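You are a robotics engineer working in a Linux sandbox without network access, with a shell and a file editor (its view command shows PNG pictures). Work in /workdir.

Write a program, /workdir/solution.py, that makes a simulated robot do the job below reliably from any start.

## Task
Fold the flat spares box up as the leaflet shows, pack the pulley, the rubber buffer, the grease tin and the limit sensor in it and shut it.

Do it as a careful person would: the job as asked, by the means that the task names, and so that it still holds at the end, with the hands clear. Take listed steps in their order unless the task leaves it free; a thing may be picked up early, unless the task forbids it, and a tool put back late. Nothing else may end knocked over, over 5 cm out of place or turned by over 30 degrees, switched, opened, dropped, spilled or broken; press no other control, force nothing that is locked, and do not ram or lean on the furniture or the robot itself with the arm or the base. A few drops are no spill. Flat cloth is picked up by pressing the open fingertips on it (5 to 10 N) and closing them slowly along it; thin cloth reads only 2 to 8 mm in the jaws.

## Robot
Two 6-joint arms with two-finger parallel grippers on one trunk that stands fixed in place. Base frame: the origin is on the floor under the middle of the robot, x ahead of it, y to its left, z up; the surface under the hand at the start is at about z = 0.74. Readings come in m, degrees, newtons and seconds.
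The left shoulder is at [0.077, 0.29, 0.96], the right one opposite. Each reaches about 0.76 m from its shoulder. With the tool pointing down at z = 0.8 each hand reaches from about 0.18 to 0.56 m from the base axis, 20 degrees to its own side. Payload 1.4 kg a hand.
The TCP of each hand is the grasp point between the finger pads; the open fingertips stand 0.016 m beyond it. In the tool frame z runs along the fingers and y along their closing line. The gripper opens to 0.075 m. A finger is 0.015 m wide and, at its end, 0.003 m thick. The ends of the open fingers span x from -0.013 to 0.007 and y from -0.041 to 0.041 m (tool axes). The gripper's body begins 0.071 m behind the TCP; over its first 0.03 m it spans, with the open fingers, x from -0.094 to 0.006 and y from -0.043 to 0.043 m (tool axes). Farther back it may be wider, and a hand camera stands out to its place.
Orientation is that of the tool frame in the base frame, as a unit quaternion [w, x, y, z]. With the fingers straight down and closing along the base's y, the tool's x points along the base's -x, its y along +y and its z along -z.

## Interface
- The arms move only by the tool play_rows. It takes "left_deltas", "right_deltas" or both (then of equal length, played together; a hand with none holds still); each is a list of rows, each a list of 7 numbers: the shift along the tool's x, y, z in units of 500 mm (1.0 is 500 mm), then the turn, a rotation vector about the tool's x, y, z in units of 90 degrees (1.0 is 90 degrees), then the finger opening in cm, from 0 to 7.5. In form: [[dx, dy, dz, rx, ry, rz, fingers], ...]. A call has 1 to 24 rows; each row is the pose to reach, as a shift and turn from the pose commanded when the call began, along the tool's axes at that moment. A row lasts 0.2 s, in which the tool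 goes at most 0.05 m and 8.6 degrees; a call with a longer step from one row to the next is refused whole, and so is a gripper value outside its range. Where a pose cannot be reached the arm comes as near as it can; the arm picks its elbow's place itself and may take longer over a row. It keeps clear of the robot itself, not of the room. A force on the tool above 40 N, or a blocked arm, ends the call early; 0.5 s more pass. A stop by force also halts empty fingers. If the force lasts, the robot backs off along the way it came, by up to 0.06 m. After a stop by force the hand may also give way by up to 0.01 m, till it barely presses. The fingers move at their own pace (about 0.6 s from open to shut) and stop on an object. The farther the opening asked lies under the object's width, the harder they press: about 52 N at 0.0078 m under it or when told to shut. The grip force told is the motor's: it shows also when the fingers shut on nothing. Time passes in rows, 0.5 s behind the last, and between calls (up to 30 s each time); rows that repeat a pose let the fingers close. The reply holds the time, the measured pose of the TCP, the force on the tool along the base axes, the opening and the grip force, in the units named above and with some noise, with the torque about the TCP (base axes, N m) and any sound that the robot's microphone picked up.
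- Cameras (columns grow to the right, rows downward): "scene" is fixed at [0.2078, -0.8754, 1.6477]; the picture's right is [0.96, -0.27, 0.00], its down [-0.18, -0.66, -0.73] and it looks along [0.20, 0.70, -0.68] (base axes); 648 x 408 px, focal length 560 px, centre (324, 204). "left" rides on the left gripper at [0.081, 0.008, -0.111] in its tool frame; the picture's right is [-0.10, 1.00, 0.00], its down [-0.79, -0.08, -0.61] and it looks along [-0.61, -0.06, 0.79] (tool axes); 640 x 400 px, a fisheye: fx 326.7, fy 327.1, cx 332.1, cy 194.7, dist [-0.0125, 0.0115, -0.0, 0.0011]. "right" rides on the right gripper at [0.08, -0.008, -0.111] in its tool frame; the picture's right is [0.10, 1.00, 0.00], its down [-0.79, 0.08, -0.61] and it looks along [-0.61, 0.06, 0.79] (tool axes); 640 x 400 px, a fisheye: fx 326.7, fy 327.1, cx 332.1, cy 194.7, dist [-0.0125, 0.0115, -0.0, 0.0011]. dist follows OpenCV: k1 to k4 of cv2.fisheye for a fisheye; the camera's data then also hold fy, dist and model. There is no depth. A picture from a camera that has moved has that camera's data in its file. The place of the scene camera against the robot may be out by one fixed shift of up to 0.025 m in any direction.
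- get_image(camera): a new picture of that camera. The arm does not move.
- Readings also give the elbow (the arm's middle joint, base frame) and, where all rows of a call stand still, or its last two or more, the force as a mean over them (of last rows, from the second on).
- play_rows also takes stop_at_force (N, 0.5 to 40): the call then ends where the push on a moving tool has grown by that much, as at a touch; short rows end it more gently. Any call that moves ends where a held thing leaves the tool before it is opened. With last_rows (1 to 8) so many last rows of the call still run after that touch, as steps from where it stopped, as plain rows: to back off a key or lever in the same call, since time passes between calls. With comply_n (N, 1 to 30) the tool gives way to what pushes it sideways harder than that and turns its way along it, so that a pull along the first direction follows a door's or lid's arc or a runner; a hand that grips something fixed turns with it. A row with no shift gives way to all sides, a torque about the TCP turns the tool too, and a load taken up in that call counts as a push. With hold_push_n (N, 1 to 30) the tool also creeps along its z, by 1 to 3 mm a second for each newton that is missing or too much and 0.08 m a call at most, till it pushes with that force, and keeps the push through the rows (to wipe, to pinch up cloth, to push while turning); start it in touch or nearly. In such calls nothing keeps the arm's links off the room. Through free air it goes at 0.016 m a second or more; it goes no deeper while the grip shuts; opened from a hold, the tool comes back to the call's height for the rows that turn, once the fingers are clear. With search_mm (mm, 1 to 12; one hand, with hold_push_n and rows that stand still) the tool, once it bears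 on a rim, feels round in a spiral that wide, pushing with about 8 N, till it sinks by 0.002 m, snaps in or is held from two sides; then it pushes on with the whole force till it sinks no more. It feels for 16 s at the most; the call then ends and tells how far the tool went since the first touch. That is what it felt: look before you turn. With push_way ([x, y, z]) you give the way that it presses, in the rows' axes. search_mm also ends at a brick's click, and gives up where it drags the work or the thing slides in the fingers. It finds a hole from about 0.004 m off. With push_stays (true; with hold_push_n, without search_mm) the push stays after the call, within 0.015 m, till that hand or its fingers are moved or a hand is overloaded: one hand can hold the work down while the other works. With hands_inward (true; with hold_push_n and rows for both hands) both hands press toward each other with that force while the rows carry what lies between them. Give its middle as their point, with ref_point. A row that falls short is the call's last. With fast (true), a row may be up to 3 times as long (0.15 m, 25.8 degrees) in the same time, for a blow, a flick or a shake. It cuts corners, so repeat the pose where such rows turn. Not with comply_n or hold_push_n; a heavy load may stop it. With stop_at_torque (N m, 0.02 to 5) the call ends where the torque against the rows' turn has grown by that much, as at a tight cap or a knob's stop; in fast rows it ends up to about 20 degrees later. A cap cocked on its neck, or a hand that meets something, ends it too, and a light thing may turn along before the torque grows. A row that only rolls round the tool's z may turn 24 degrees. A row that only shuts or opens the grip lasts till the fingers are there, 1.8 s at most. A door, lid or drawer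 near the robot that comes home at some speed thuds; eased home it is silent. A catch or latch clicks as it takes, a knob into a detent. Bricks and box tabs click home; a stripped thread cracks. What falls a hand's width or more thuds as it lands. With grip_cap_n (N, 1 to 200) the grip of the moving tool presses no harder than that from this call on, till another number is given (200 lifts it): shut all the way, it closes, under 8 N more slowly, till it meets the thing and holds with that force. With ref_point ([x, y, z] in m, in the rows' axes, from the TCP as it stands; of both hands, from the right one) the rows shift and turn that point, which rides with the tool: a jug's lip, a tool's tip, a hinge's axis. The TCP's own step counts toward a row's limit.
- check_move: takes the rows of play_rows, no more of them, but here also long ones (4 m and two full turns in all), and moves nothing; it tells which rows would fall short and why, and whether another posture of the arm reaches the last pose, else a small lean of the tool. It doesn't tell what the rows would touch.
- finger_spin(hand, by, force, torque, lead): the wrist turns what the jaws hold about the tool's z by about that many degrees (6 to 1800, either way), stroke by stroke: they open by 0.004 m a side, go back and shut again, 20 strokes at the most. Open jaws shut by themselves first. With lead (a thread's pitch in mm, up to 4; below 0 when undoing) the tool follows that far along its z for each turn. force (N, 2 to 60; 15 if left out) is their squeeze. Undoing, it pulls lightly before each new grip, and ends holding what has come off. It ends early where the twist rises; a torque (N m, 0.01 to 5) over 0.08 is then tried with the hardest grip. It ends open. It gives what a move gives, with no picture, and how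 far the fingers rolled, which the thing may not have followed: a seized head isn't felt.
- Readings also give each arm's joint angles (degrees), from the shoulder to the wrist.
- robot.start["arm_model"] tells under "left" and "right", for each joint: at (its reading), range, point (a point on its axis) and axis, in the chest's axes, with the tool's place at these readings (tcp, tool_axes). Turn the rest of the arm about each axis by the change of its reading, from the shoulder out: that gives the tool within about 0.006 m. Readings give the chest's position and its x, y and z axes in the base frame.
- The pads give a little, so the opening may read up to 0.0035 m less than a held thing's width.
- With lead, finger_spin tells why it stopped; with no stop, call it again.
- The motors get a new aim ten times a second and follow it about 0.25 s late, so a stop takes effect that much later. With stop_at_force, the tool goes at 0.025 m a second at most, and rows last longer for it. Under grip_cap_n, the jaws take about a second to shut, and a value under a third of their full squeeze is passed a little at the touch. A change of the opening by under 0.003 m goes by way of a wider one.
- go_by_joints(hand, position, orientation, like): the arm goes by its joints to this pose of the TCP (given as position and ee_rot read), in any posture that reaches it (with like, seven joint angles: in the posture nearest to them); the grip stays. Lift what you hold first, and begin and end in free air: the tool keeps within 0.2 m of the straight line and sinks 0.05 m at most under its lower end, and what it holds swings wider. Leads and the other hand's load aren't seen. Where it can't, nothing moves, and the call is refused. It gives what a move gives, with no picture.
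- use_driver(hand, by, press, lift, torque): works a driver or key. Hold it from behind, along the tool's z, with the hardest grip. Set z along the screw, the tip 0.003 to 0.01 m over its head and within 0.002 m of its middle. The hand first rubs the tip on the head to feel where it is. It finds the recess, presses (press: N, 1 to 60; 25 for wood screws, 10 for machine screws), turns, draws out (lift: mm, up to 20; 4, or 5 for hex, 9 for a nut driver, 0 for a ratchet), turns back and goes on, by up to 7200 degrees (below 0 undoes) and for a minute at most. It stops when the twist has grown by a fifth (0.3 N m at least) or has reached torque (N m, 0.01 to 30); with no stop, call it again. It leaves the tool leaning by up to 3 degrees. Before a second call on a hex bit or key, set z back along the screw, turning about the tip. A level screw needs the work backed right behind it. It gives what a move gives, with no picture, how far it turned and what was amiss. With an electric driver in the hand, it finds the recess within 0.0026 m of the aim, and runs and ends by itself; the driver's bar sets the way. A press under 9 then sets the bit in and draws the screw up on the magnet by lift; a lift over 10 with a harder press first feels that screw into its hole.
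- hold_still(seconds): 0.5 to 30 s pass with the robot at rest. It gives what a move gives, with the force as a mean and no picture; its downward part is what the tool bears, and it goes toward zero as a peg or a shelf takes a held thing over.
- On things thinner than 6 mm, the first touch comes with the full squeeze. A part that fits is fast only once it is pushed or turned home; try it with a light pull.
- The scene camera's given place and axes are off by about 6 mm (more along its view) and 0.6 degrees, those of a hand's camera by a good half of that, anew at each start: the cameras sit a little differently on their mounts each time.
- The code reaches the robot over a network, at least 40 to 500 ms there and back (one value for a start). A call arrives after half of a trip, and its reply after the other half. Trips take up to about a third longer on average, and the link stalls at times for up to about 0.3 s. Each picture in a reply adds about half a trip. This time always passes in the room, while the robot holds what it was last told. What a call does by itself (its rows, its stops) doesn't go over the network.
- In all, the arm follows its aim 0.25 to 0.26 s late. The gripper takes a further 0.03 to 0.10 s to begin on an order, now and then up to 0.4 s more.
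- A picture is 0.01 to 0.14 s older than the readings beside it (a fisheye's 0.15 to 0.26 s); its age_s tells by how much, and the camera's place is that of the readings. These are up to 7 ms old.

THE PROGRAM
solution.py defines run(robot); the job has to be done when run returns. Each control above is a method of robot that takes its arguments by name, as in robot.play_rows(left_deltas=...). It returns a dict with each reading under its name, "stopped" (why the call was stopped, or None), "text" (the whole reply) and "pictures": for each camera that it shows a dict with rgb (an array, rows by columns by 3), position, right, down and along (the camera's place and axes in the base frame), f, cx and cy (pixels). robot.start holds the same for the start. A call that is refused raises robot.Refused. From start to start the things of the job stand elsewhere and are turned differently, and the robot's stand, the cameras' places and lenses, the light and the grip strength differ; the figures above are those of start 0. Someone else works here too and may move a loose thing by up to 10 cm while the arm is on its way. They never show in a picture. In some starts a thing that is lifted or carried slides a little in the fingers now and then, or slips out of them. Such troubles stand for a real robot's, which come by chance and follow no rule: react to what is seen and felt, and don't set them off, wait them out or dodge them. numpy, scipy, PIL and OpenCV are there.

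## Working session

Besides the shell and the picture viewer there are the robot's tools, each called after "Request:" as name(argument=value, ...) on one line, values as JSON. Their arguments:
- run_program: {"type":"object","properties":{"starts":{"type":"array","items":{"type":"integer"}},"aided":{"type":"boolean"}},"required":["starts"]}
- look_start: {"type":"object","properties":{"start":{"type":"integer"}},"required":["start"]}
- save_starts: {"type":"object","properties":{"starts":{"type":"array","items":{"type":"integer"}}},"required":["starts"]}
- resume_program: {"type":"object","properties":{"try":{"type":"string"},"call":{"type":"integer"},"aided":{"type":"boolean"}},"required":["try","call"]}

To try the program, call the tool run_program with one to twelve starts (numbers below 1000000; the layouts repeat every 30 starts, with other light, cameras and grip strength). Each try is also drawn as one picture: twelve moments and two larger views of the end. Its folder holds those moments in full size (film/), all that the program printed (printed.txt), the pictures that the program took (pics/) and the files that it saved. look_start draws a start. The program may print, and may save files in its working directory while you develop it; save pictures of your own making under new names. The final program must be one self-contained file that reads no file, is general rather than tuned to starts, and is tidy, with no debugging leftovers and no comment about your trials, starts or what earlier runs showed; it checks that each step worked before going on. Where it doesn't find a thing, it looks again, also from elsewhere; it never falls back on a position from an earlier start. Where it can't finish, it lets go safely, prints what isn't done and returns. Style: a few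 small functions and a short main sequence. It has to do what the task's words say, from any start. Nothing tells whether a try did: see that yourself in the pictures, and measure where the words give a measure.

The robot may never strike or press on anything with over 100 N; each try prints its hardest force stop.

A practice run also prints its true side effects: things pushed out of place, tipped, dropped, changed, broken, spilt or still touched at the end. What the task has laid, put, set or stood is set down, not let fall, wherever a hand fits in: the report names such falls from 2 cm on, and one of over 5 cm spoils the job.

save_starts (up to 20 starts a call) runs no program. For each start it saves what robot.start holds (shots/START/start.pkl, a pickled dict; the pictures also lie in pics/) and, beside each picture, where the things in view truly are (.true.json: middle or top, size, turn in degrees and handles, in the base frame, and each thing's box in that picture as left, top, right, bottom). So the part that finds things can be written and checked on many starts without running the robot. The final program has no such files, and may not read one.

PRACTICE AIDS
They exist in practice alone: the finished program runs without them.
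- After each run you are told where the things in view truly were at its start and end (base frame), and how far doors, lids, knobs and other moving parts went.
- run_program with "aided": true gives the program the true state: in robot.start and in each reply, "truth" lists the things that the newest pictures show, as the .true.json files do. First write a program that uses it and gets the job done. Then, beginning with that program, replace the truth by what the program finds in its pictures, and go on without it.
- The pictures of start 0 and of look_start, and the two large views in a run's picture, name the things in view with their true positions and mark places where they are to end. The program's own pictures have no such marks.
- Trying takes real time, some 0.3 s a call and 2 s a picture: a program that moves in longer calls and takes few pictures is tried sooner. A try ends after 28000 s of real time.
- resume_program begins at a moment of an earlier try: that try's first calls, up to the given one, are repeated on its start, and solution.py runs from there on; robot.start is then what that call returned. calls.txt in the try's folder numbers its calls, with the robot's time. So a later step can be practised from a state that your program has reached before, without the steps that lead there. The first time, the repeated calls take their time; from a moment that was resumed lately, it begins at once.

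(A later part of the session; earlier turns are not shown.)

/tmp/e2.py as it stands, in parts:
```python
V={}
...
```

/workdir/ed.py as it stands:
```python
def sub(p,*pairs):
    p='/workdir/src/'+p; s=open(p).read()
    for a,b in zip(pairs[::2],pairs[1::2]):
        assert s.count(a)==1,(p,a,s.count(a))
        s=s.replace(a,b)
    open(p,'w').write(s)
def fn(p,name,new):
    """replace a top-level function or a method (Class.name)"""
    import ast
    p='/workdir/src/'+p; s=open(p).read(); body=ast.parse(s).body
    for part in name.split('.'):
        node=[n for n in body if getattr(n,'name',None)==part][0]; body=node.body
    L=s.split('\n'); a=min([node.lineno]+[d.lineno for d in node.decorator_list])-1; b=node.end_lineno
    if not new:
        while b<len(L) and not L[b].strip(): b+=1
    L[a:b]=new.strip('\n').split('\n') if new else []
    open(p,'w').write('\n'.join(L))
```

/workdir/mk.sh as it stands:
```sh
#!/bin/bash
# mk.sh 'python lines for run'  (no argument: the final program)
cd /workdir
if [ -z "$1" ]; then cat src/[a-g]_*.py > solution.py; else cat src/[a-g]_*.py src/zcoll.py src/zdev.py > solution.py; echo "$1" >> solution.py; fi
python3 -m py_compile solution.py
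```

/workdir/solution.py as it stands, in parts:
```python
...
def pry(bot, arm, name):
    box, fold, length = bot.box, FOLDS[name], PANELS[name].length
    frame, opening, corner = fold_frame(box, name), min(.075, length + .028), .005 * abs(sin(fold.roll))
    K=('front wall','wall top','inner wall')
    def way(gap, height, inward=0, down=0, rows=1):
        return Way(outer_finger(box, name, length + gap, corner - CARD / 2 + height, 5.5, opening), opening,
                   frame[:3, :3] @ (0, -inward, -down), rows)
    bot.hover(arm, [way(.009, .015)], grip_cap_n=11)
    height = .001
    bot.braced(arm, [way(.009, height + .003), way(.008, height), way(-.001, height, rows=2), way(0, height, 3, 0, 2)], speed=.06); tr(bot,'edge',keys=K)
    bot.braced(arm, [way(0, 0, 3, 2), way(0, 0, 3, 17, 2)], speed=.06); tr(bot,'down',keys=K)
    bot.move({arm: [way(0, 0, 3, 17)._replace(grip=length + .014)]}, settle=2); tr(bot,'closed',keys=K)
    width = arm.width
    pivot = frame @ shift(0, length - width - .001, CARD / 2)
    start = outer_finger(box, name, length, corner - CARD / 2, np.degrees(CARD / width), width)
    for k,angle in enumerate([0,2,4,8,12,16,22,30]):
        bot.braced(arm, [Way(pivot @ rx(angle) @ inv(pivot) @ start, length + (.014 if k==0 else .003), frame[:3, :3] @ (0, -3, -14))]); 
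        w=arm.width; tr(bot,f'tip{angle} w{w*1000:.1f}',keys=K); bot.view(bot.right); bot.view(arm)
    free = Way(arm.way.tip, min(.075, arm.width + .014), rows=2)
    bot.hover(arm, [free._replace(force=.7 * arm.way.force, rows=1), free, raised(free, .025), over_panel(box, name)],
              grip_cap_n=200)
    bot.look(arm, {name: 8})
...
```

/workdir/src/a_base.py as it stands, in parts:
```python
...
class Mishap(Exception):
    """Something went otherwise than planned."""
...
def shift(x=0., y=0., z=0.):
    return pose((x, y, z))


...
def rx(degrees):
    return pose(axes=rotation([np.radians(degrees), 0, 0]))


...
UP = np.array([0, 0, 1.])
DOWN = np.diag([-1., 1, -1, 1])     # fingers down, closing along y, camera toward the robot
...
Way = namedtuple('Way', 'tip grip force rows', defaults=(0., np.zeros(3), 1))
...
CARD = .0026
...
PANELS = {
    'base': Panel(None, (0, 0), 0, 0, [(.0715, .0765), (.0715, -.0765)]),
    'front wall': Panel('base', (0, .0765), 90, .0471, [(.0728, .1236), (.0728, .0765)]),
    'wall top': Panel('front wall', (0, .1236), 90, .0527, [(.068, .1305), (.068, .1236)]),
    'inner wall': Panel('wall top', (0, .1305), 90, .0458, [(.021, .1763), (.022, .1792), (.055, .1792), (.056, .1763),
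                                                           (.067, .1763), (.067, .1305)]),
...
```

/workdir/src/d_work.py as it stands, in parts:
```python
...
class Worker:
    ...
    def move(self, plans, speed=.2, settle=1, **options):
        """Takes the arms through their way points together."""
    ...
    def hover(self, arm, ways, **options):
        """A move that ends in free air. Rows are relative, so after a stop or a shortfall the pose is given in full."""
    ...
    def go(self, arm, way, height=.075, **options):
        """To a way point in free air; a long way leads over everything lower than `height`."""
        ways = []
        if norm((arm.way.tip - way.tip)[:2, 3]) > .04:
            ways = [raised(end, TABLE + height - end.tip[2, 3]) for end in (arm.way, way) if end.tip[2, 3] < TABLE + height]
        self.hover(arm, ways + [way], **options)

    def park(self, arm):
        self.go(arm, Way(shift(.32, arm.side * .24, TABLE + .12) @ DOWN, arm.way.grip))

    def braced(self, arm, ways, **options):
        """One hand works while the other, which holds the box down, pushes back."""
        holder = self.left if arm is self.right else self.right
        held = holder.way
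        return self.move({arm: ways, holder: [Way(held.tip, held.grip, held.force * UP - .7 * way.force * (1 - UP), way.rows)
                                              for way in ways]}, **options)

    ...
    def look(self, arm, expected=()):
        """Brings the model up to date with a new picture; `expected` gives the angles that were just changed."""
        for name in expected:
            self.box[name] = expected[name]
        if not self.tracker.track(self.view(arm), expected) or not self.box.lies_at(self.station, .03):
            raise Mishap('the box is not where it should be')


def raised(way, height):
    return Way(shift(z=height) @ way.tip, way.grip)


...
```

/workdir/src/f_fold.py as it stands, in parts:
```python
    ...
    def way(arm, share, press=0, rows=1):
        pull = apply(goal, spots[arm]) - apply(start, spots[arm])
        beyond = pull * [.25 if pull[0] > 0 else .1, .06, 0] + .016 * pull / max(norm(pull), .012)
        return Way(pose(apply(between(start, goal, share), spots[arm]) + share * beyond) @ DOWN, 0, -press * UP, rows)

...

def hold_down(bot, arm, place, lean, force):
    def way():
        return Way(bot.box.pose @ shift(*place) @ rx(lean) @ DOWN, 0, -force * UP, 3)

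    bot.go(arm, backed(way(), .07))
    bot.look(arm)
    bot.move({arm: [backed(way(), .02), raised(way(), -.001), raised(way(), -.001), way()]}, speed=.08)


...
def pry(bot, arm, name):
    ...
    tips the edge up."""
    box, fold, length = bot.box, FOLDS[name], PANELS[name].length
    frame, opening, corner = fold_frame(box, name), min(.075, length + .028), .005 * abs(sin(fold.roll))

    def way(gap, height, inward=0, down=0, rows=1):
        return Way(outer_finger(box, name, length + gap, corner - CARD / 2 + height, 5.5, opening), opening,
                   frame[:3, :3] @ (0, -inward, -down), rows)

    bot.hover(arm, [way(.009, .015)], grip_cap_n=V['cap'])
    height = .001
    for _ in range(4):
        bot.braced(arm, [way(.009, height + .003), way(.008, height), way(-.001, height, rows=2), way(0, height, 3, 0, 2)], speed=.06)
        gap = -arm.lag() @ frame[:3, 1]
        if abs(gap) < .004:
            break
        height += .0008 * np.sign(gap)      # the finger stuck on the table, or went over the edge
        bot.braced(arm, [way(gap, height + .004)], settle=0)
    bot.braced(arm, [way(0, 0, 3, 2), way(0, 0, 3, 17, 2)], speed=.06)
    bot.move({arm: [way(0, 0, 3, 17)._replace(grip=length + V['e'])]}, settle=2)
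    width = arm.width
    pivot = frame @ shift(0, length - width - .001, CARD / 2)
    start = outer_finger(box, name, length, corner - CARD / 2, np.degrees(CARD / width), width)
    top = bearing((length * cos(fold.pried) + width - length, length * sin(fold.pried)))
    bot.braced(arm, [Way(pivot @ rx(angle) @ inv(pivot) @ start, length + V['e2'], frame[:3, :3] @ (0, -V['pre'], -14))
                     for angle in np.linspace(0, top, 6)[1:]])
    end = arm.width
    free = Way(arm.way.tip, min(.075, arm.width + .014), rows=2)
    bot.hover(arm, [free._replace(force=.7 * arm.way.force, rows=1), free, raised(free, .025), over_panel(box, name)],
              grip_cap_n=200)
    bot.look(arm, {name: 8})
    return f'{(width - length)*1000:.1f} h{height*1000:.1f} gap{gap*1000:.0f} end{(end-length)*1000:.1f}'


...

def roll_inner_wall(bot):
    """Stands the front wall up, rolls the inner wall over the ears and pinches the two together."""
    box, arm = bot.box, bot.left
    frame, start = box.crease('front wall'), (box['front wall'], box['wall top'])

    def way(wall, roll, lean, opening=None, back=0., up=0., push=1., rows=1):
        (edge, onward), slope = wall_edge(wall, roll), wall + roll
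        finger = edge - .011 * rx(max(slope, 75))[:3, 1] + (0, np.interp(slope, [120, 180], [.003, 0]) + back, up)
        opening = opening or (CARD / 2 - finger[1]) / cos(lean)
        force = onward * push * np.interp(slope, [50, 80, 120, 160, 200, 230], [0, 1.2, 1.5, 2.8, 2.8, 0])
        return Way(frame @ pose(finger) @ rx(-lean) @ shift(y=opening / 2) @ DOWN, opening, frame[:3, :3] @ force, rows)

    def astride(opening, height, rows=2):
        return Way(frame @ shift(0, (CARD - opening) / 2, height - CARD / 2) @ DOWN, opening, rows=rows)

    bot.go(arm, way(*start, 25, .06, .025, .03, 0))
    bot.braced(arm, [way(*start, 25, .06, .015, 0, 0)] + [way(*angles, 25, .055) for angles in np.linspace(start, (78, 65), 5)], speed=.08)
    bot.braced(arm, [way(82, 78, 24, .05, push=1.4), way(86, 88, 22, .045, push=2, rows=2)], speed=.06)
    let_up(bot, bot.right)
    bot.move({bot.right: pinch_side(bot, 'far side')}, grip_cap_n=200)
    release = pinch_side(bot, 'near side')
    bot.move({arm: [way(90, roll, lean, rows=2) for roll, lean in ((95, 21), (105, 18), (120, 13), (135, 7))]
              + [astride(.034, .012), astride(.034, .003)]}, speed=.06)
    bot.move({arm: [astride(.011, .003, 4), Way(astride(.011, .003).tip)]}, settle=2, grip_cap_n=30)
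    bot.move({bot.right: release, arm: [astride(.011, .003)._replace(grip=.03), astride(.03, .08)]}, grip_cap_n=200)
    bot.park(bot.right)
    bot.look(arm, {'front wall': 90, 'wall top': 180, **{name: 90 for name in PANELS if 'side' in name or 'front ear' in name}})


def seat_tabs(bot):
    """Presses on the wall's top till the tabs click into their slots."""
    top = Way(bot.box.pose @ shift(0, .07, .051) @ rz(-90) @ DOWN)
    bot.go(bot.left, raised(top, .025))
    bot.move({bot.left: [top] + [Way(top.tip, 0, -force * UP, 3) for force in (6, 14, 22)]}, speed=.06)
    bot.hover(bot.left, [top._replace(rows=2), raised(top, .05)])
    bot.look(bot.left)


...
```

View /workdir/v/a.png

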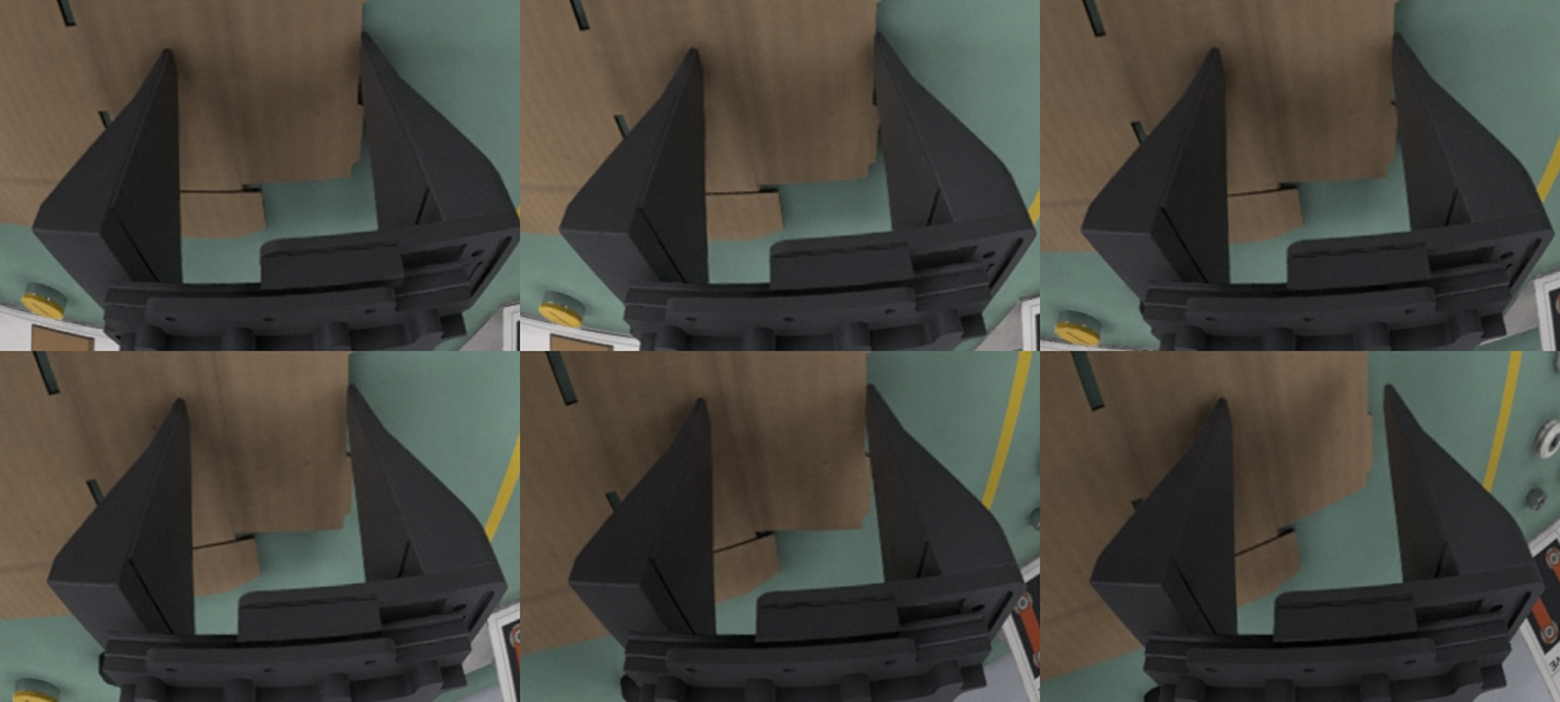

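```bash
cd /workdir; python3 - <<'E'
from ed import *
sub('f_fold.py',"grip_cap_n=V['cap']","grip_cap_n=13",
"length + V['e'])]}","length + .014)]}",
"""    bot.braced(arm, [Way(pivot @ rx(angle) @ inv(pivot) @ start, length + V['e2'], frame[:3, :3] @ (0, -V['pre'], -14))
                     for angle in np.linspace(0, top, 6)[1:]])
""","""    bot.braced(arm, [Way(start, length + .014, arm.way.force)]
               + [Way(pivot @ rx(angle) @ inv(pivot) @ start, length - .01, frame[:3, :3] @ (0, -2, -16))
                  for angle in np.linspace(0, top, 7)])
""",
"""    def astride(opening, height, rows=2):
        return Way(frame @ shift(0, (CARD - opening) / 2, height - CARD / 2) @ DOWN, opening, rows=rows)
""","""    def astride(opening, height, down=0, rows=2):
        return Way(frame @ shift(0, (CARD - opening) / 2, height - CARD / 2) @ DOWN, opening, -down * UP, rows)
""",
"""              + [astride(.034, .012), astride(.034, .003)]}, speed=.06)
    bot.move({arm: [astride(.011, .003, 4), Way(astride(.011, .003).tip)]}, settle=2, grip_cap_n=30)
    bot.move({bot.right: release, arm: [astride(.011, .003)._replace(grip=.03), astride(.03, .08)]}, grip_cap_n=200)
    bot.park(bot.right)
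    bot.look(arm, {'front wall': 90, 'wall top': 180, **{name: 90 for name in PANELS if 'side' in name or 'front ear' in name}})
""","""              + [astride(.028, height, down) for height, down in ((.019, 3), (.011, 5), (.004, 6), (.004, 0))]}, speed=.06)
    bot.move({arm: [astride(.011, .004, rows=3), Way(astride(.011, .004).tip)]}, settle=2, grip_cap_n=30)
    free = Way(arm.way.tip, .05, rows=3)
    bot.move({bot.right: release, arm: [free, raised(free, .07)]}, grip_cap_n=200)
    bot.park(bot.right)
    for name in ('far side', 'near side', 'far front ear', 'near front ear'):
        box[name] = 90
    inspect(bot, arm, .07, {'front wall': 90, 'wall top': 180})
""",
"""    bot.hover(bot.left, [top._replace(rows=2), raised(top, .05)])
    bot.look(bot.left)
""","""    bot.hover(bot.left, [top._replace(rows=2), raised(top, .03)])
    inspect(bot, bot.left, .07, {'front wall': 90, 'wall top': 180})
""",
"def hold_down(","""def inspect(bot, arm, y, expected=()):
    \"\"\"Looks down on the box from above this place along it.\"\"\"
    bot.go(arm, Way(bot.box.pose @ shift(.03, y, .12) @ DOWN, .075))
    bot.look(arm, expected)


def hold_down(""",
"""    roll_inner_wall(bot)
    seat_tabs(bot)
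""","""    roll_inner_wall(bot)
    if box['front wall'] < 75:
        raise Mishap('the inner wall sprang back')
    seat_tabs(bot)
""")
E
./mk.sh 'def run(robot): D.fix=True; D.tries=1; dev(robot)'
```

```text
(no output)
```

Request:
run_program(starts=[7,10,17,26], aided=true)

```text
start 7: the program ran to its end; ended at 299 s after 139 calls; force stops 0; side effects: none; picture: runs/068_start7/film.png
truly, at the start (base frame, m): flat spares box middle [0.352, 0.1, 0.741], turned 174.0 degrees; pulley middle [0.607, 0.163, 0.749], turned -166.0 degrees; flat spares box inside top [0.352, 0.099, 0.743], turned 174.0 degrees; rubber buffer middle [0.526, 0.173, 0.749], turned -25.0 degrees; grease tin middle [0.549, -0.06, 0.749], turned 99.0 degrees; limit sensor middle [0.546, -0.153, 0.748], turned -179.0 degrees; flat spares box front wall middle [0.362, 0.2, 0.741], turned to -0.0 degrees (shut 90.0, open 0.0); flat spares box wall top middle [0.365, 0.227, 0.741], turned to -0.0 degrees (shut 90.0, open 0.0); flat spares box inner wall middle [0.367, 0.253, 0.741], turned to 0.0 degrees (shut 90.0, open 0.0); flat spares box left front ear middle [0.457, 0.193, 0.741], turned to -0.0 degrees (shut 90.0, open 0.0); flat spares box right front ear middle [0.268, 0.212, 0.741], turned to -0.0 degrees (shut 90.0, open 0.0); flat spares box left side middle [0.446, 0.091, 0.741], turned to -0.0 degrees (shut 90.0, open 0.0); flat spares box right side middle [0.257, 0.11, 0.741], turned to -0.0 degrees (shut 90.0, open 0.0); white guide roller middle [0.375, 0.39, 0.746], turned -90.0 degrees; white guide roller middle [0.45, 0.39, 0.746], turned -90.0 degrees; flat spares box back wall middle [0.342, 0.0, 0.741], turned to -0.0 degrees (shut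 90.0, open 0.0)
truly, at the end (base frame, m): flat spares box middle [0.35, 0.026, 0.742], turned 178.0 degrees; pulley middle [0.607, 0.163, 0.749], turned -166.0 degrees; flat spares box inside top [0.35, 0.024, 0.743], turned 178.0 degrees; rubber buffer middle [0.526, 0.173, 0.749], turned -25.0 degrees; limit sensor middle [0.546, -0.153, 0.748], turned -179.0 degrees; flat spares box lid flap middle [0.341, -0.259, 0.742], turned to 0.5 degrees (shut 90.0, open 0.0); flat spares box wall top middle [0.354, 0.133, 0.782], turned to 22.8 degrees (shut 90.0, open 0.0); flat spares box lid middle [0.344, -0.169, 0.741], turned to 0.0 degrees (shut 90.0, open 0.0); flat spares box inner wall middle [0.353, 0.115, 0.798], turned to 71.1 degrees (shut 90.0, open 0.0); flat spares box right lid wing middle [0.259, -0.169, 0.742], turned to 0.3 degrees (shut 90.0, open 0.0); flat spares box right front ear middle [0.307, 0.105, 0.769], turned to 81.1 degrees (shut 90.0, open 0.0); flat spares box front wall middle [0.353, 0.117, 0.76], turned to 51.1 degrees (shut 90.0, open 0.0); flat spares box left lid wing middle [0.429, -0.175, 0.742], turned to 0.3 degrees (shut 90.0, open 0.0); flat spares box left front ear middle [0.4, 0.103, 0.769], turned to 80.0 degrees (shut 90.0, open 0.0); white guide roller middle [0.375, 0.39, 0.746], turned -90.0 degrees; flat spares box right back ear middle [0.297, -0.057, 0.768], turned to 63.7 degrees (shut 90.0, open 0.0)
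truly, parts that move: flat spares box front wall turns from 90 (shut) to 0 (open) degrees: -0 at the start, -0.1 to 91.2 on the way, 51.1 at the end; flat spares box wall top turns from 90 (shut) to 0 (open) degrees: -0 at the start, -0 to 47.2 on the way, 22.8 at the end; flat spares box inner wall turns from 90 (shut) to 0 (open) degrees: 0 at the start, 0 to 124.4 on the way, 71.1 at the end; flat spares box left front ear turns from 90 (shut) to 0 (open) degrees: -0 at the start, -16.2 to 146.4 on the way, 80 at the end; flat spares box right front ear turns from 90 (shut) to 0 (open) degrees: -0 at the start, -20.6 to 136.1 on the way, 81.1 at the end; flat spares box left side turns from 90 (shut) to 0 (open) degrees: -0 at the start, -0 to 142.4 on the way, 80.8 at the end; flat spares box right side turns from 90 (shut) to 0 (open) degrees: -0 at the start, -0 to 144.4 on the way, 82.2 at the end; flat spares box back wall turns from 90 (shut) to 0 (open) degrees: -0 at the start, -0.1 to 0.6 on the way, -0 at the end

start 10: the program ran to its end; ended at 259 s after 136 calls; force stops 0; side effects: none; picture: runs/068_start10/film.png
truly, at the start (base frame, m): flat spares box middle [0.342, 0.135, 0.741], turned -168.0 degrees; pulley middle [0.595, 0.299, 0.749], turned -13.0 degrees; flat spares box inside top [0.342, 0.133, 0.743], turned -168.0 degrees; rubber buffer middle [0.538, 0.063, 0.749], turned 164.0 degrees; grease tin middle [0.586, -0.035, 0.749], turned -167.0 degrees; limit sensor middle [0.593, -0.138, 0.748], turned -88.0 degrees; orange t-shirt middle [0.46, -0.608, 0.766], its own corners (two of the hem, then the upper outer ends) [[0.405, -0.631, 0.746], [0.43, -0.584, 0.742], [0.469, -0.642, 0.741], [0.458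, -0.462, 0.747]], the middle of its top edge [0.499, -0.57, 0.742], 20% lying open; flat spares box front wall middle [0.32, 0.233, 0.741], turned to -0.0 degrees (shut 90.0, open 0.0); flat spares box wall top middle [0.314, 0.259, 0.741], turned to -0.0 degrees (shut 90.0, open 0.0); flat spares box inner wall middle [0.309, 0.285, 0.741], turned to 0.0 degrees (shut 90.0, open 0.0); flat spares box left front ear middle [0.413, 0.255, 0.741], turned to -0.0 degrees (shut 90.0, open 0.0); flat spares box right front ear middle [0.227, 0.214, 0.741], turned to -0.0 degrees (shut 90.0, open 0.0); flat spares box left side middle [0.435, 0.155, 0.741], turned to -0.0 degrees (shut 90.0, open 0.0); flat spares box right side middle [0.249, 0.114, 0.741], turned to -0.0 degrees (shut 90.0, open 0.0); white guide roller middle [0.375, 0.39, 0.746], turned -90.0 degrees; flat spares box back wall middle [0.363, 0.037, 0.741], turned to -0.0 degrees (shut 90.0, open 0.0)
truly, at the end (base frame, m): flat spares box middle [0.353, -0.016, 0.741], turned 179.0 degrees; pulley middle [0.595, 0.299, 0.749], turned -13.0 degrees; flat spares box inside top [0.353, -0.018, 0.743], turned 179.0 degrees; rubber buffer middle [0.538, 0.063, 0.749], turned 164.0 degrees; grease tin middle [0.586, -0.035, 0.749], turned -167.0 degrees; limit sensor middle [0.593, -0.138, 0.748], turned -88.0 degrees; flat spares box lid middle [0.35, -0.212, 0.741], turned to -0.0 degrees (shut 90.0, open 0.0); flat spares box right lid wing middle [0.265, -0.214, 0.742], turned to 0.4 degrees (shut 90.0, open 0.0); flat spares box lid flap middle [0.349, -0.302, 0.742], turned to 0.6 degrees (shut 90.0, open 0.0); flat spares box inner wall middle [0.354, 0.117, 0.779], turned to 3.8 degrees (shut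 90.0, open 0.0); flat spares box right back ear middle [0.299, -0.098, 0.77], turned to 69.2 degrees (shut 90.0, open 0.0); flat spares box left lid wing middle [0.435, -0.216, 0.742], turned to 0.4 degrees (shut 90.0, open 0.0); flat spares box back wall middle [0.352, -0.117, 0.741], turned to 0.0 degrees (shut 90.0, open 0.0); flat spares box wall top middle [0.354, 0.108, 0.754], turned to 53.3 degrees (shut 90.0, open 0.0); flat spares box left back ear middle [0.403, -0.097, 0.769], turned to 74.2 degrees (shut 90.0, open 0.0); flat spares box right front ear middle [0.303, 0.068, 0.771], turned to 68.8 degrees (shut 90.0, open 0.0)
truly, parts that move: flat spares box front wall turns from 90 (shut) to 0 (open) degrees: -0 at the start, -0 to 49.6 on the way, 11.7 at the end; flat spares box wall top turns from 90 (shut) to 0 (open) degrees: -0 at the start, -0 to 105 on the way, 53.3 at the end; flat spares box inner wall turns from 90 (shut) to 0 (open) degrees: 0 at the start, 0 to 15.6 on the way, 3.8 at the end; flat spares box left front ear turns from 90 (shut) to 0 (open) degrees: -0 at the start, -8.4 to 144.8 on the way, 74.8 at the end; flat spares box right front ear turns from 90 (shut) to 0 (open) degrees: -0 at the start, -7 to 135.3 on the way, 68.8 at the end; flat spares box left side turns from 90 (shut) to 0 (open) degrees: -0 at the start, -0 to 138.6 on the way, 79.1 at the end; flat spares box right side turns from 90 (shut) to 0 (open) degrees: -0 at the start, -0 to 137.9 on the way, 76.9 at the end; flat spares box back wall turns from 90 (shut) to 0 (open) degrees: -0 at the start, -0.1 to 0.5 on the way, 0 at the end

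start 17: the program ran to its end; ended at 230 s after 130 calls; force stops 1, the hardest at 42 N; side effects: none; picture: runs/068_start17/film.png
truly, at the start (base frame, m): flat spares box middle [0.336, 0.01, 0.741], turned 165.0 degrees; pulley middle [0.525, 0.163, 0.749], turned 140.0 degrees; flat spares box inside top [0.336, 0.008, 0.743], turned 165.0 degrees; rubber buffer middle [0.537, 0.037, 0.749], turned 161.0 degrees; grease tin middle [0.576, -0.073, 0.749], turned -169.0 degrees; limit sensor middle [0.563, -0.137, 0.748], turned 100.0 degrees; flat spares box left lid wing middle [0.365, -0.204, 0.741], turned to 0.0 degrees (shut 90.0, open 0.0); flat spares box right front ear middle [0.272, 0.134, 0.741], turned to -0.0 degrees (shut 90.0, open 0.0); flat spares box front wall middle [0.363, 0.107, 0.741], turned to -0.0 degrees (shut 90.0, open 0.0); flat spares box wall top middle [0.37, 0.133, 0.741], turned to -0.0 degrees (shut 90.0, open 0.0); flat spares box lid middle [0.284, -0.178, 0.741], turned to 0.0 degrees (shut 90.0, open 0.0); flat spares box inner wall middle [0.377, 0.158, 0.741], turned to 0.0 degrees (shut 90.0, open 0.0); flat spares box left back ear middle [0.401, -0.111, 0.741], turned to 0.0 degrees (shut 90.0, open 0.0); flat spares box right side middle [0.245, 0.035, 0.741], turned to -0.0 degrees (shut 90.0, open 0.0); flat spares box back wall middle [0.31, -0.087, 0.741], turned to -0.0 degrees (shut 90.0, open 0.0); flat spares box lid flap middle [0.26, -0.265, 0.741], turned to 0.0 degrees (shut 90.0, open 0.0)
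truly, at the end (base frame, m): flat spares box middle [0.36, 0.015, 0.741], turned 178.0 degrees; pulley middle [0.525, 0.163, 0.749], turned 140.0 degrees; flat spares box inside top [0.36, 0.013, 0.743], turned 178.0 degrees; rubber buffer middle [0.537, 0.037, 0.749], turned 161.0 degrees; grease tin middle [0.576, -0.073, 0.749], turned -169.0 degrees; limit sensor middle [0.563, -0.137, 0.748], turned 100.0 degrees; flat spares box lid flap middle [0.351, -0.27, 0.742], turned to 0.6 degrees (shut 90.0, open 0.0); white guide roller middle [0.375, 0.29, 0.746], turned -90.0 degrees; flat spares box lid middle [0.354, -0.18, 0.742], turned to -0.1 degrees (shut 90.0, open 0.0); flat spares box inner wall middle [0.363, 0.117, 0.808], turned to 14.8 degrees (shut 90.0, open 0.0); orange bridge bar middle [0.3, 0.33, 0.744], turned 0.0 degrees; flat spares box right lid wing middle [0.269, -0.18, 0.742], turned to 0.3 degrees (shut 90.0, open 0.0); flat spares box wall top middle [0.363, 0.121, 0.782], turned to 32.1 degrees (shut 90.0, open 0.0); flat spares box left lid wing middle [0.438, -0.186, 0.742], turned to 0.2 degrees (shut 90.0, open 0.0); brass spacer middle [0.375, 0.365, 0.746], turned -90.0 degrees; flat spares box right front ear middle [0.316, 0.095, 0.769], turned to 80.6 degrees (shut 90.0, open 0.0)
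truly, parts that move: flat spares box left lid wing turns from 90 (shut) to 0 (open) degrees: 0 at the start, 0 to 0.3 on the way, 0.2 at the end; flat spares box right front ear turns from 90 (shut) to 0 (open) degrees: -0 at the start, -20.4 to 136.9 on the way, 80.6 at the end; flat spares box front wall turns from 90 (shut) to 0 (open) degrees: -0 at the start, -0.1 to 94.3 on the way, 52.2 at the end; flat spares box wall top turns from 90 (shut) to 0 (open) degrees: -0 at the start, -0 to 66 on the way, 32.1 at the end; flat spares box lid turns from 90 (shut) to 0 (open) degrees: 0 at the start, -0.6 to 0.1 on the way, -0.1 at the end; flat spares box inner wall turns from 90 (shut) to 0 (open) degrees: 0 at the start, 0 to 31.2 on the way, 14.8 at the end; flat spares box left back ear turns from 90 (shut) to 0 (open) degrees: 0 at the start, -11.8 to 145.5 on the way, 75 at the end; flat spares box right side turns from 90 (shut) to 0 (open) degrees: -0 at the start, -0 to 144.2 on the way, 81.2 at the end

start 26: the program ran to its end; ended at 243 s after 132 calls; force stops 0; side effects: none; picture: runs/068_start26/film.png
truly, at the start (base frame, m): flat spares box middle [0.351, 0.028, 0.741], turned 170.0 degrees; pulley middle [0.55, 0.185, 0.749], turned 179.0 degrees; flat spares box inside top [0.351, 0.027, 0.743], turned 170.0 degrees; rubber buffer middle [0.567, -0.119, 0.749], turned -114.0 degrees; grease tin middle [0.558, 0.03, 0.749], turned -34.0 degrees; limit sensor middle [0.595, 0.126, 0.748], turned 98.0 degrees; flat spares box back wall middle [0.333, -0.07, 0.741], turned to -0.0 degrees (shut 90.0, open 0.0); flat spares box lid middle [0.316, -0.164, 0.741], turned to 0.0 degrees (shut 90.0, open 0.0);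 flat spares box right lid wing middle [0.232, -0.152, 0.741], turned to 0.0 degrees (shut 90.0, open 0.0); flat spares box right back ear middle [0.24, -0.053, 0.741], turned to 0.0 degrees (shut 90.0, open 0.0); flat spares box left lid wing middle [0.399, -0.182, 0.741], turned to 0.0 degrees (shut 90.0, open 0.0); flat spares box left back ear middle [0.427, -0.086, 0.741], turned to 0.0 degrees (shut 90.0, open 0.0); flat spares box inner wall middle [0.378, 0.18, 0.741], turned to 0.0 degrees (shut 90.0, open 0.0); flat spares box wall top middle [0.373, 0.154, 0.741], turned to -0.0 degrees (shut 90.0, open 0.0); flat spares box right front ear middle [0.276, 0.146, 0.741], turned to -0.0 degrees (shut 90.0, open 0.0); flat spares box lid flap middle [0.3, -0.253, 0.741], turned to 0.0 degrees (shut 90.0, open 0.0)
truly, at the end (base frame, m): flat spares box middle [0.358, -0.008, 0.742], turned 176.0 degrees; pulley middle [0.55, 0.185, 0.749], turned 179.0 degrees; flat spares box inside top [0.358, -0.009, 0.743], turned 176.0 degrees; rubber buffer middle [0.567, -0.119, 0.749], turned -114.0 degrees; grease tin middle [0.558, 0.03, 0.749], turned -34.0 degrees; limit sensor middle [0.595, 0.126, 0.748], turned 98.0 degrees; flat spares box lid middle [0.345, -0.203, 0.741], turned to 0.0 degrees (shut 90.0, open 0.0); flat spares box lid flap middle [0.339, -0.293, 0.742], turned to 0.3 degrees (shut 90.0, open 0.0); flat spares box right lid wing middle [0.26, -0.2, 0.742], turned to 0.4 degrees (shut 90.0, open 0.0); flat spares box inner wall middle [0.367, 0.125, 0.778], turned to 11.9 degrees (shut 90.0, open 0.0); flat spares box left lid wing middle [0.43, -0.211, 0.742], turned to 0.3 degrees (shut 90.0, open 0.0); flat spares box right back ear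 middle [0.302, -0.087, 0.769], turned to 70.0 degrees (shut 90.0, open 0.0); flat spares box wall top middle [0.366, 0.117, 0.753], turned to 51.9 degrees (shut 90.0, open 0.0); flat spares box back wall middle [0.352, -0.108, 0.742], turned to -0.1 degrees (shut 90.0, open 0.0); flat spares box left back ear middle [0.404, -0.092, 0.769], turned to 73.5 degrees (shut 90.0, open 0.0); white guide roller middle [0.375, 0.39, 0.746], turned -90.0 degrees
truly, parts that move: flat spares box back wall turns from 90 (shut) to 0 (open) degrees: -0 at the start, -0.2 to 0.5 on the way, -0.1 at the end; flat spares box lid turns from 90 (shut) to 0 (open) degrees: 0 at the start, -0.6 to 0.1 on the way, 0 at the end; flat spares box right lid wing turns from 90 (shut) to 0 (open) degrees: 0 at the start, 0 to 0.4 on the way, 0.4 at the end; flat spares box right back ear turns from 90 (shut) to 0 (open) degrees: 0 at the start, -16 to 135.5 on the way, 70 at the end; flat spares box left lid wing turns from 90 (shut) to 0 (open) degrees: 0 at the start, 0 to 0.4 on the way, 0.3 at the end; flat spares box left back ear turns from 90 (shut) to 0 (open) degrees: 0 at the start, -13.2 to 142.6 on the way, 73.5 at the end; flat spares box inner wall turns from 90 (shut) to 0 (open) degrees: 0 at the start, 0 to 28.5 on the way, 11.9 at the end; flat spares box wall top turns from 90 (shut) to 0 (open) degrees: -0 at the start, -0 to 101 on the way, 51.9 at the end
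```

```bash
cd /workdir; ./show.sh 68 'resync|drag|push_ear'
```

```text
== 068_start10
12 == SAVE survey [349 136 13] cpu 5
34 pry top=11(10+1) x17.0 h1.0 gap-1 end-3.6; 47 pry FS=6(7) x14.5 h1.0 gap4 end-7.5; 54 pry FS=15(14) x14.5 h1.0 gap2 end-2.3; 63 sweep FS=79(79); 72 pry NS=12(11) x14.5 h1.0 gap0 end-7.7; 79 sweep NS=76(76); 80 == SAVE fold_sides [355 33 1] cpu 9
109 == SAVE fold_ears [357 34 1] cpu 12
111 raise_front_wall top=12(10+1) NFE=63(70); 115 raise_front_wall front=21(22) top=50(42+4) NFE=63(70); 132 inspect LOST 0.02 d[0 0 -0] e[-3 51 1] front=90(12) top=180(53+4) FS=90(79) FFE=90(75) NFE=90(69); 132 FIX front wall; 132 FIX wall top; 132 FIX far side; 132 FIX far front ear; 132 FIX near front ear; 132 MISHAP the box is not where it should be; 132 UNFINISHED the box is not where it should be
== 068_start17
12 == SAVE survey [338 0 -17] cpu 5
34 pry top=10(3+11) x15.6 h1.0 gap-2 end-2.6; 49 pry FS=9(10) x14.1 h1.8 gap2 end-4.6; 58 sweep FS=78(80); 67 pry NS=12(11) x18.3 h1.0 gap1 end1.8; 76 sweep NS=81(81) NFE=0(-7) NBE=-0(-7); 77 == SAVE fold_sides [358 29 -3] cpu 9
88 FIX near side; 103 FIX near side; 106 == SAVE fold_ears [358 31 -3] cpu 12
108 raise_front_wall top=11(3+11); 112 raise_front_wall front=26(26) top=48(32+15); 124 ! roll_inner_wall stopped in row 8 (left hand): 42N; 124 MISHAP a move was stopped; 124 UNFINISHED a move was stopped
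== 068_start26
12 == SAVE survey [355 22 -11] cpu 5
34 pry top=12(5+8) x18.6 h1.0 gap-2 end0.4; 49 pry FS=12(12) x14.0 h1.8 gap1 end1.5; 58 sweep FS=80(80); 67 pry NS=12(12) x15.1 h1.0 gap0 end0.1; 75 sweep NS=80(79); 76 == SAVE fold_sides [357 31 -2] cpu 9
105 == SAVE fold_ears [358 31 -2] cpu 12
107 raise_front_wall top=13(5+8); 111 raise_front_wall front=21(23) top=50(37+12); 128 inspect LOST 0.00 d[0 0 -0] e[-2 45 3] front=90(10) top=180(52+12) FS=90(79) FFE=90(73) NFE=90(71); 128 FIX front wall; 128 FIX wall top; 128 FIX far side; 128 FIX far front ear; 128 FIX near front ear; 128 MISHAP the box is not where it should be; 128 UNFINISHED the box is not where it should be
== 068_start7
12 == SAVE survey [358 99 -6] cpu 5
34 pry top=14(1+15) x13.8 h1.0 gap-1 end-2.1; 47 pry FS=14(13) x14.4 h1.0 gap2 end0.7; 56 sweep FS=79(81); 65 pry NS=15(13) x14.8 h1.0 gap0 end-7.7; 74 sweep NS=82(82) NFE=0(-9) NBE=-0(-9); 74 FIX near front ear; 75 == SAVE fold_sides [352 29 -0] cpu 9
89 FIX near back ear; 109 == SAVE fold_ears [352 31 -0] cpu 13
111 raise_front_wall top=15(1+15); 115 raise_front_wall front=26(27) top=52(8+40); 127 ! roll_inner_wall stopped in row 17 (left hand): the held thing left the tool; the commanded pose is now the measured one; 135 inspect 0.77 d[-8 12 -0] e[5 -1 -1] front=45(51) top=180(23+71) FFE=90(80) NS=90(82) NFE=90(81); 135 FIX wall top; 135 FIX far front ear; 135 MISHAP the inner wall sprang back; 135 UNFINISHED the inner wall sprang back
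```

```bash
cd /workdir; for s in 10 17 26 7; do echo == $s; grep -E "roll_inner|pinch_side|raise_front" runs/068_start$s/det.txt | cut -c1-175; done
```

```text
== 10
110 raise_front_wall | L [1 180 57] lag[-1 0 -1] w25.0 F[0 1 3] want[0 0 0] | r [-6 -32 1] lag[2 3 -1] w0.0 F[-1 -1 20] want[0 0 18]
111 raise_front_wall l 0.99 d[1 -1 1] top=12(10+1) NFE=63(70)  
112 raise_front_wall | L [-0 157 7] lag[0 1 -1] w25.4 F[-6 6 3] want[-0 4 1] | R [-5 -32 1] lag[4 3 -0] w0.0 F[-2 -3 22] want[-0 -3 18]
113 raise_front_wall | L [-1 62 62] lag[2 -6 1] w25.2 F[-6 7 3] want[-0 1 2] | R [-5 -33 1] lag[3 3 -1] w0.0 F[-1 -2 22] want[0 -1 18]
114 raise_front_wall | L [1 149 102] lag[-1 -0 0] w25.0 F[2 -0 -2] want[0 0 0] | R [-5 -32 0] lag[3 2 -1] w0.0 F[-2 -2 21] want[0 0 18]
115 raise_front_wall l 0.98 d[-3 -1 -0] front=21(22) top=50(42+4) NFE=63(70)  
116 roll_inner_wall | L [1 193 73] lag[-1 -0 1] w59.6 F[-0 0 2] want[0 0 0] | r [-7 -34 0] lag[3 2 -1] w0.0 F[-2 -2 21] want[0 0 18]
117 roll_inner_wall | L [-2 85 61] lag[2 -4 2] w54.6 F[-4 4 3] want[0 1 2] | R [-7 -34 1] lag[3 3 -1] w0.0 F[-2 -1 20] want[-0 -1 18]
118 roll_inner_wall | L [-2 81 40] lag[3 -20 8] w45.4 F[-4 8 7] want[0 1 6] | R [-6 -34 0] lag[3 3 -1] w0.0 F[2 0 22] want[-0 -0 18]
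120 pinch_side | l [3 70 41] lag[-2 -9 6] w44.9 F[-5 3 2] want[0 1 6] | R [77 -50 76] lag[0 -0 -1] w45.1 F[-8 -4 1] want[0 0 0]
121 pinch_side | l [3 70 41] lag[-2 -9 6] w44.9 F[-3 3 2] want[0 1 6] | R [77 -49 24] lag[1 -1 -2] w45.1 F[0 -0 3] want[0 0 0]
122 pinch_side | l [3 70 41] lag[-2 -9 6] w44.9 F[-4 2 2] want[0 1 6] | R [71 -49 22] lag[0 -1 0] w13.0 F[4 2 -2] want[0 0 0]
123 roll_inner_wall | l [3 70 41] lag[-2 -9 6] w44.9 F[-3 1 1] want[0 1 6] | R [75 -50 74] lag[-1 -0 1] w39.5 F[-0 1 -4] want[0 0 0]
124 pinch_side | l [3 69 41] lag[-2 -8 6] w44.9 F[-1 2 2] want[0 1 6] | R [-80 -52 76] lag[3 2 -1] w44.5 F[5 5 0] want[0 0 0]
125 pinch_side | l [3 69 41] lag[-2 -8 6] w44.9 F[-3 1 2] want[0 1 6] | R [-79 -50 23] lag[1 -0 -1] w44.5 F[-0 -0 4] want[0 0 0]
126 pinch_side | l [3 69 41] lag[-2 -8 6] w44.9 F[-2 1 2] want[0 1 6] | R [-71 -50 22] lag[-1 0 -0] w12.6 F[-5 -3 2] want[0 0 0]
127 roll_inner_wall | L [-1 70 4] lag[1 -6 -0] w27.7 F[-1 3 3] want[0 0 0] | r [-69 -51 23] lag[-3 1 -1] w2.5 F[2 2 3] want[0 0 0]
128 roll_inner_wall | L [-1 80 5] lag[1 -8 -1] w2.5 F[0 0 1] want[0 0 0] | r [-69 -51 23] lag[-2 1 -1] w2.5 F[2 2 3] want[0 0 0]
129 roll_inner_wall | L [4 76 73] lag[-4 -3 1] w50.4 F[1 1 -3] want[0 0 0] | R [-74 -51 74] lag[-0 1 1] w40.1 F[3 2 -3] want[0 0 0]
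130 roll_inner_wall | l [3 76 74] lag[-3 -4 -0] w50.4 F[-1 2 -2] want[0 0 0] | R [-40 -277 121] lag[-1 2 -1] w40.1 F[-5 -1 -1] want[0 0 0]
== 17
107 raise_front_wall | L [-2 180 55] lag[2 1 1] w24.6 F[-0 0 2] want[0 0 0] | r [-6 -35 0] lag[1 2 -1] w0.0 F[-1 -2 22] want[0 0 18]
108 raise_front_wall l 0.98 d[-0 2 1] top=11(3+11)  
109 raise_front_wall | L [-1 158 6] lag[1 1 -0] w24.9 F[-2 3 4] want[0 4 1] | R [-7 -32 1] lag[2 3 -1] w0.0 F[-3 -3 22] want[0 -3 18]
110 raise_front_wall | L [-1 59 63] lag[2 -4 -0] w24.9 F[-7 5 4] want[0 1 2] | R [-6 -33 0] lag[2 2 -1] w0.0 F[1 1 22] want[0 -1 18]
111 raise_front_wall | L [0 147 102] lag[-0 1 -0] w24.6 F[-2 -0 -2] want[0 0 0] | R [-6 -33 0] lag[1 2 -1] w0.0 F[1 1 22] want[0 0 18]
112 raise_front_wall l 0.97 d[-1 -1 -0] front=26(26) top=48(32+15)  
113 roll_inner_wall | L [1 189 77] lag[-1 -1 1] w60.2 F[-0 0 3] want[0 0 0] | r [-7 -34 0] lag[1 2 -1] w0.0 F[0 -1 20] want[0 0 18]
114 roll_inner_wall | L [-2 82 62] lag[2 -1 1] w54.6 F[-5 4 3] want[0 1 2] | R [-7 -34 1] lag[2 2 -1] w0.0 F[1 -1 21] want[-0 -1 18]
115 roll_inner_wall | L [-2 58 55] lag[3 3 -8] w44.2 F[0 5 23] want[0 1 6] | R [-7 -34 0] lag[1 2 -1] w0.0 F[-3 -2 22] want[-0 -0 18]
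117 pinch_side | l [-2 54 56] lag[2 7 -8] w44.2 F[-0 2 20] want[0 1 6] | R [78 -50 76] lag[-1 -0 -1] w44.8 F[-5 -3 1] want[0 0 0]
118 pinch_side | l [-2 54 56] lag[2 7 -8] w44.2 F[-0 3 21] want[0 1 6] | R [77 -49 24] lag[0 -1 -2] w44.8 F[0 0 3] want[0 0 0]
119 pinch_side | l [-2 54 56] lag[2 7 -8] w44.2 F[0 3 22] want[0 1 6] | R [71 -49 22] lag[0 -1 -0] w6.2 F[5 3 -2] want[0 0 0]
120 roll_inner_wall | l [-2 55 55] lag[2 6 -8] w44.2 F[1 5 24] want[0 1 6] | R [75 -49 72] lag[-0 -1 3] w40.3 F[-0 1 -3] want[0 0 0]
121 pinch_side | l [-2 56 55] lag[2 6 -8] w44.2 F[1 3 21] want[0 1 6] | R [-77 -51 75] lag[-1 1 0] w45.4 F[2 4 -1] want[0 0 0]
122 pinch_side | l [-2 56 55] lag[2 6 -8] w44.2 F[1 2 21] want[0 1 6] | R [-77 -52 21] lag[-0 2 1] w45.4 F[-0 0 3] want[0 0 0]
123 pinch_side | l [-2 56 55] lag[2 6 -8] w44.2 F[1 4 23] want[0 1 6] | R [-73 -51 21] lag[2 1 1] w10.6 F[-4 -3 2] want[0 0 0]
124   ! roll_inner_wall stopped in row 8 (left hand): the force on the tool passed its limit at 42 N (the readings are from after the stop); the commanded pose is now the meas
== 26
106 raise_front_wall | L [-1 181 56] lag[1 -1 -0] w25.2 F[-0 -1 3] want[0 0 0] | r [-6 -34 -0] lag[3 2 -0] w0.0 F[-0 -2 22] want[0 0 18]
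107 raise_front_wall l 0.99 d[1 -1 1] top=13(5+8)  
108 raise_front_wall | L [-1 157 6] lag[1 1 0] w25.5 F[-0 7 2] want[0 4 1] | R [-6 -33 -0] lag[4 3 0] w0.0 F[-2 -4 20] want[-0 -3 18]
109 raise_front_wall | L [-2 61 61] lag[3 -6 1] w25.2 F[-7 6 4] want[0 1 2] | R [-6 -34 -0] lag[3 2 -0] w0.0 F[1 0 22] want[-0 -1 18]
110 raise_front_wall | L [1 149 100] lag[-1 -1 1] w25.2 F[1 0 -4] want[0 0 0] | R [-6 -34 -0] lag[3 2 -0] w0.0 F[2 1 22] want[0 0 18]
111 raise_front_wall l 0.97 d[-3 1 0] front=21(23) top=50(37+12)  
112 roll_inner_wall | L [-1 194 74] lag[1 -1 -0] w59.7 F[1 -0 2] want[0 0 0] | r [-8 -33 -0] lag[3 2 -0] w0.0 F[0 1 23] want[0 0 18]
113 roll_inner_wall | L [-3 85 61] lag[4 -3 2] w54.8 F[-6 3 3] want[0 1 2] | R [-8 -32 -0] lag[4 2 -0] w0.0 F[-2 -3 21] want[-0 -1 18]
114 roll_inner_wall | L [-3 85 38] lag[4 -24 9] w46.1 F[3 7 8] want[-0 1 6] | R [-7 -33 -0] lag[3 3 -0] w0.0 F[0 -1 21] want[-0 -0 18]
116 pinch_side | l [2 69 40] lag[-2 -8 7] w45.5 F[-3 1 2] want[-0 1 6] | R [77 -50 76] lag[1 -0 -1] w44.7 F[-7 -5 1] want[0 0 0]
117 pinch_side | l [2 69 40] lag[-2 -8 7] w45.5 F[-3 2 2] want[-0 1 6] | R [77 -50 22] lag[1 0 -0] w44.7 F[-0 1 3] want[0 0 0]
118 pinch_side | l [2 69 40] lag[-2 -8 7] w45.5 F[-2 2 2] want[-0 1 6] | R [71 -50 21] lag[1 0 1] w16.8 F[4 2 -3] want[0 0 0]
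119 roll_inner_wall | l [2 69 40] lag[-2 -8 7] w45.5 F[-2 1 2] want[-0 1 6] | R [75 -50 74] lag[-0 -0 1] w40.3 F[7 5 -2] want[0 0 0]
120 pinch_side | l [2 69 40] lag[-2 -8 7] w45.5 F[-1 1 2] want[-0 1 6] | R [-78 -52 75] lag[0 2 0] w44.4 F[5 5 -2] want[0 0 0]
121 pinch_side | l [2 69 40] lag[-2 -8 7] w45.5 F[-2 1 2] want[-0 1 6] | R [-78 -51 22] lag[0 1 0] w44.4 F[-1 -2 3] want[0 0 0]
122 pinch_side | l [2 69 40] lag[-2 -8 7] w45.5 F[-2 1 1] want[-0 1 6] | R [-72 -50 22] lag[0 -0 0] w16.5 F[-5 -4 2] want[0 0 0]
123 roll_inner_wall | L [-9 74 12] lag[9 -10 -8] w28.1 F[-3 5 22] want[0 0 0] | r [-70 -52 21] lag[-1 2 1] w2.3 F[-2 -2 1] want[0 0 0]
124 roll_inner_wall | L [-5 84 5] lag[5 -12 -1] w2.6 F[3 -0 2] want[0 0 0] | r [-71 -53 21] lag[-1 3 1] w2.3 F[-1 -2 1] want[0 0 0]
125 roll_inner_wall | L [2 76 72] lag[-2 -4 2] w49.9 F[0 0 -4] want[0 0 0] | R [-74 -52 74] lag[-1 2 1] w40.3 F[0 -1 -4] want[0 0 0]
126 roll_inner_wall | l [2 76 73] lag[-2 -4 1] w49.9 F[1 -1 -2] want[0 0 0] | R [-29 -272 119] lag[0 1 1] w40.3 F[-3 -1 0] want[0 0 0]
== 7
110 raise_front_wall | L [-1 180 57] lag[1 -0 -1] w25.2 F[3 1 2] want[0 0 0] | r [-4 -31 1] lag[3 2 -1] w0.0 F[-0 -1 21] want[0 0 18]
111 raise_front_wall l 0.99 d[1 0 1] top=15(1+15)  
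112 raise_front_wall | L [-2 158 8] lag[2 -0 -2] w25.5 F[-5 5 4] want[0 4 1] | R [-3 -30 1] lag[4 3 -1] w0.0 F[2 1 20] want[-0 -3 18]
113 raise_front_wall | L [-3 61 61] lag[3 -5 1] w25.4 F[-3 6 5] want[0 1 2] | R [-3 -30 0] lag[4 2 -1] w0.0 F[-2 -4 21] want[-0 -1 18]
114 raise_front_wall | L [-0 148 99] lag[0 0 3] w25.2 F[1 1 -4] want[0 0 0] | R [-2 -31 1] lag[3 3 -1] w0.0 F[2 1 22] want[0 0 18]
115 raise_front_wall l 0.97 d[-4 -4 -0] front=26(27) top=52(8+40) e[5 2 -1] 
116 roll_inner_wall | L [0 186 79] lag[-0 -0 1] w59.8 F[-1 0 2] want[0 0 0] | r [-6 -36 1] lag[3 3 -1] w0.0 F[0 0 22] want[0 0 18]
117 roll_inner_wall | L [-2 84 62] lag[2 -2 1] w55.4 F[-6 4 3] want[-0 1 2] | R [-6 -35 1] lag[3 3 -1] w0.0 F[0 -0 22] want[0 -1 18]
118 roll_inner_wall | L [-1 56 48] lag[1 5 -1] w45.0 F[1 -1 4] want[-0 1 6] | R [-6 -35 0] lag[3 2 -1] w0.0 F[-3 -2 24] want[0 -0 18]
120 pinch_side | l [-1 57 47] lag[1 4 -0] w44.9 F[0 -0 4] want[-0 1 6] | R [77 -49 75] lag[0 -1 0] w45.0 F[-1 -1 2] want[0 0 0]
121 pinch_side | l [-1 57 47] lag[1 4 0] w44.9 F[-1 -1 5] want[-0 1 6] | R [75 -50 21] lag[2 0 1] w45.0 F[-1 -1 2] want[0 0 0]
122 pinch_side | l [1 57 46] lag[-0 4 1] w44.9 F[-0 -1 4] want[-0 1 6] | R [70 -48 21] lag[1 -2 1] w2.3 F[5 2 -2] want[0 0 0]
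123 roll_inner_wall | l [1 58 46] lag[-0 3 1] w44.9 F[-1 -1 5] want[-0 1 6] | R [73 -50 73] lag[1 0 2] w40.3 F[-0 1 -3] want[0 0 0]
124 pinch_side | l [1 58 46] lag[-0 3 1] w44.9 F[-0 -1 4] want[-0 1 6] | R [-75 -52 75] lag[-2 2 -0] w44.3 F[5 4 -2] want[0 0 0]
125 pinch_side | l [1 58 46] lag[-0 3 1] w44.9 F[-0 -1 4] want[-0 1 6] | R [-77 -51 24] lag[-1 1 -2] w44.3 F[1 0 2] want[0 0 0]
126 pinch_side | l [1 60 45] lag[-1 1 3] w44.8 F[-1 -0 4] want[-0 1 6] | R [-71 -50 22] lag[-0 0 -0] w10.4 F[-5 -3 2] want[0 0 0]
127   ! roll_inner_wall stopped in row 17 (left hand): the held thing left the tool; the commanded pose is now the measured one
128 roll_inner_wall | L [1 63 5] lag[-1 1 -1] w28.3 F[2 -2 1] want[0 0 0] | r [-70 -49 22] lag[-1 -1 -0] w2.4 F[4 4 2] want[0 0 0]
129 roll_inner_wall | L [0 71 4] lag[-0 1 -0] w14.1 F[5 -5 -2] want[0 0 0] | r [-70 -48 22] lag[-2 -2 -0] w2.4 F[2 3 1] want[0 0 0]
130 roll_inner_wall | L [-0 72 75] lag[0 0 -1] w49.9 F[1 1 -3] want[0 0 0] | R [-75 -53 73] lag[1 3 2] w39.7 F[1 -1 -4] want[0 0 0]
131 roll_inner_wall | l [-1 72 76] lag[1 -0 -2] w49.9 F[-0 2 -2] want[0 0 0] | R [-33 -277 119] lag[1 2 1] w39.7 F[-5 -1 -1] want[0 0 0]
```

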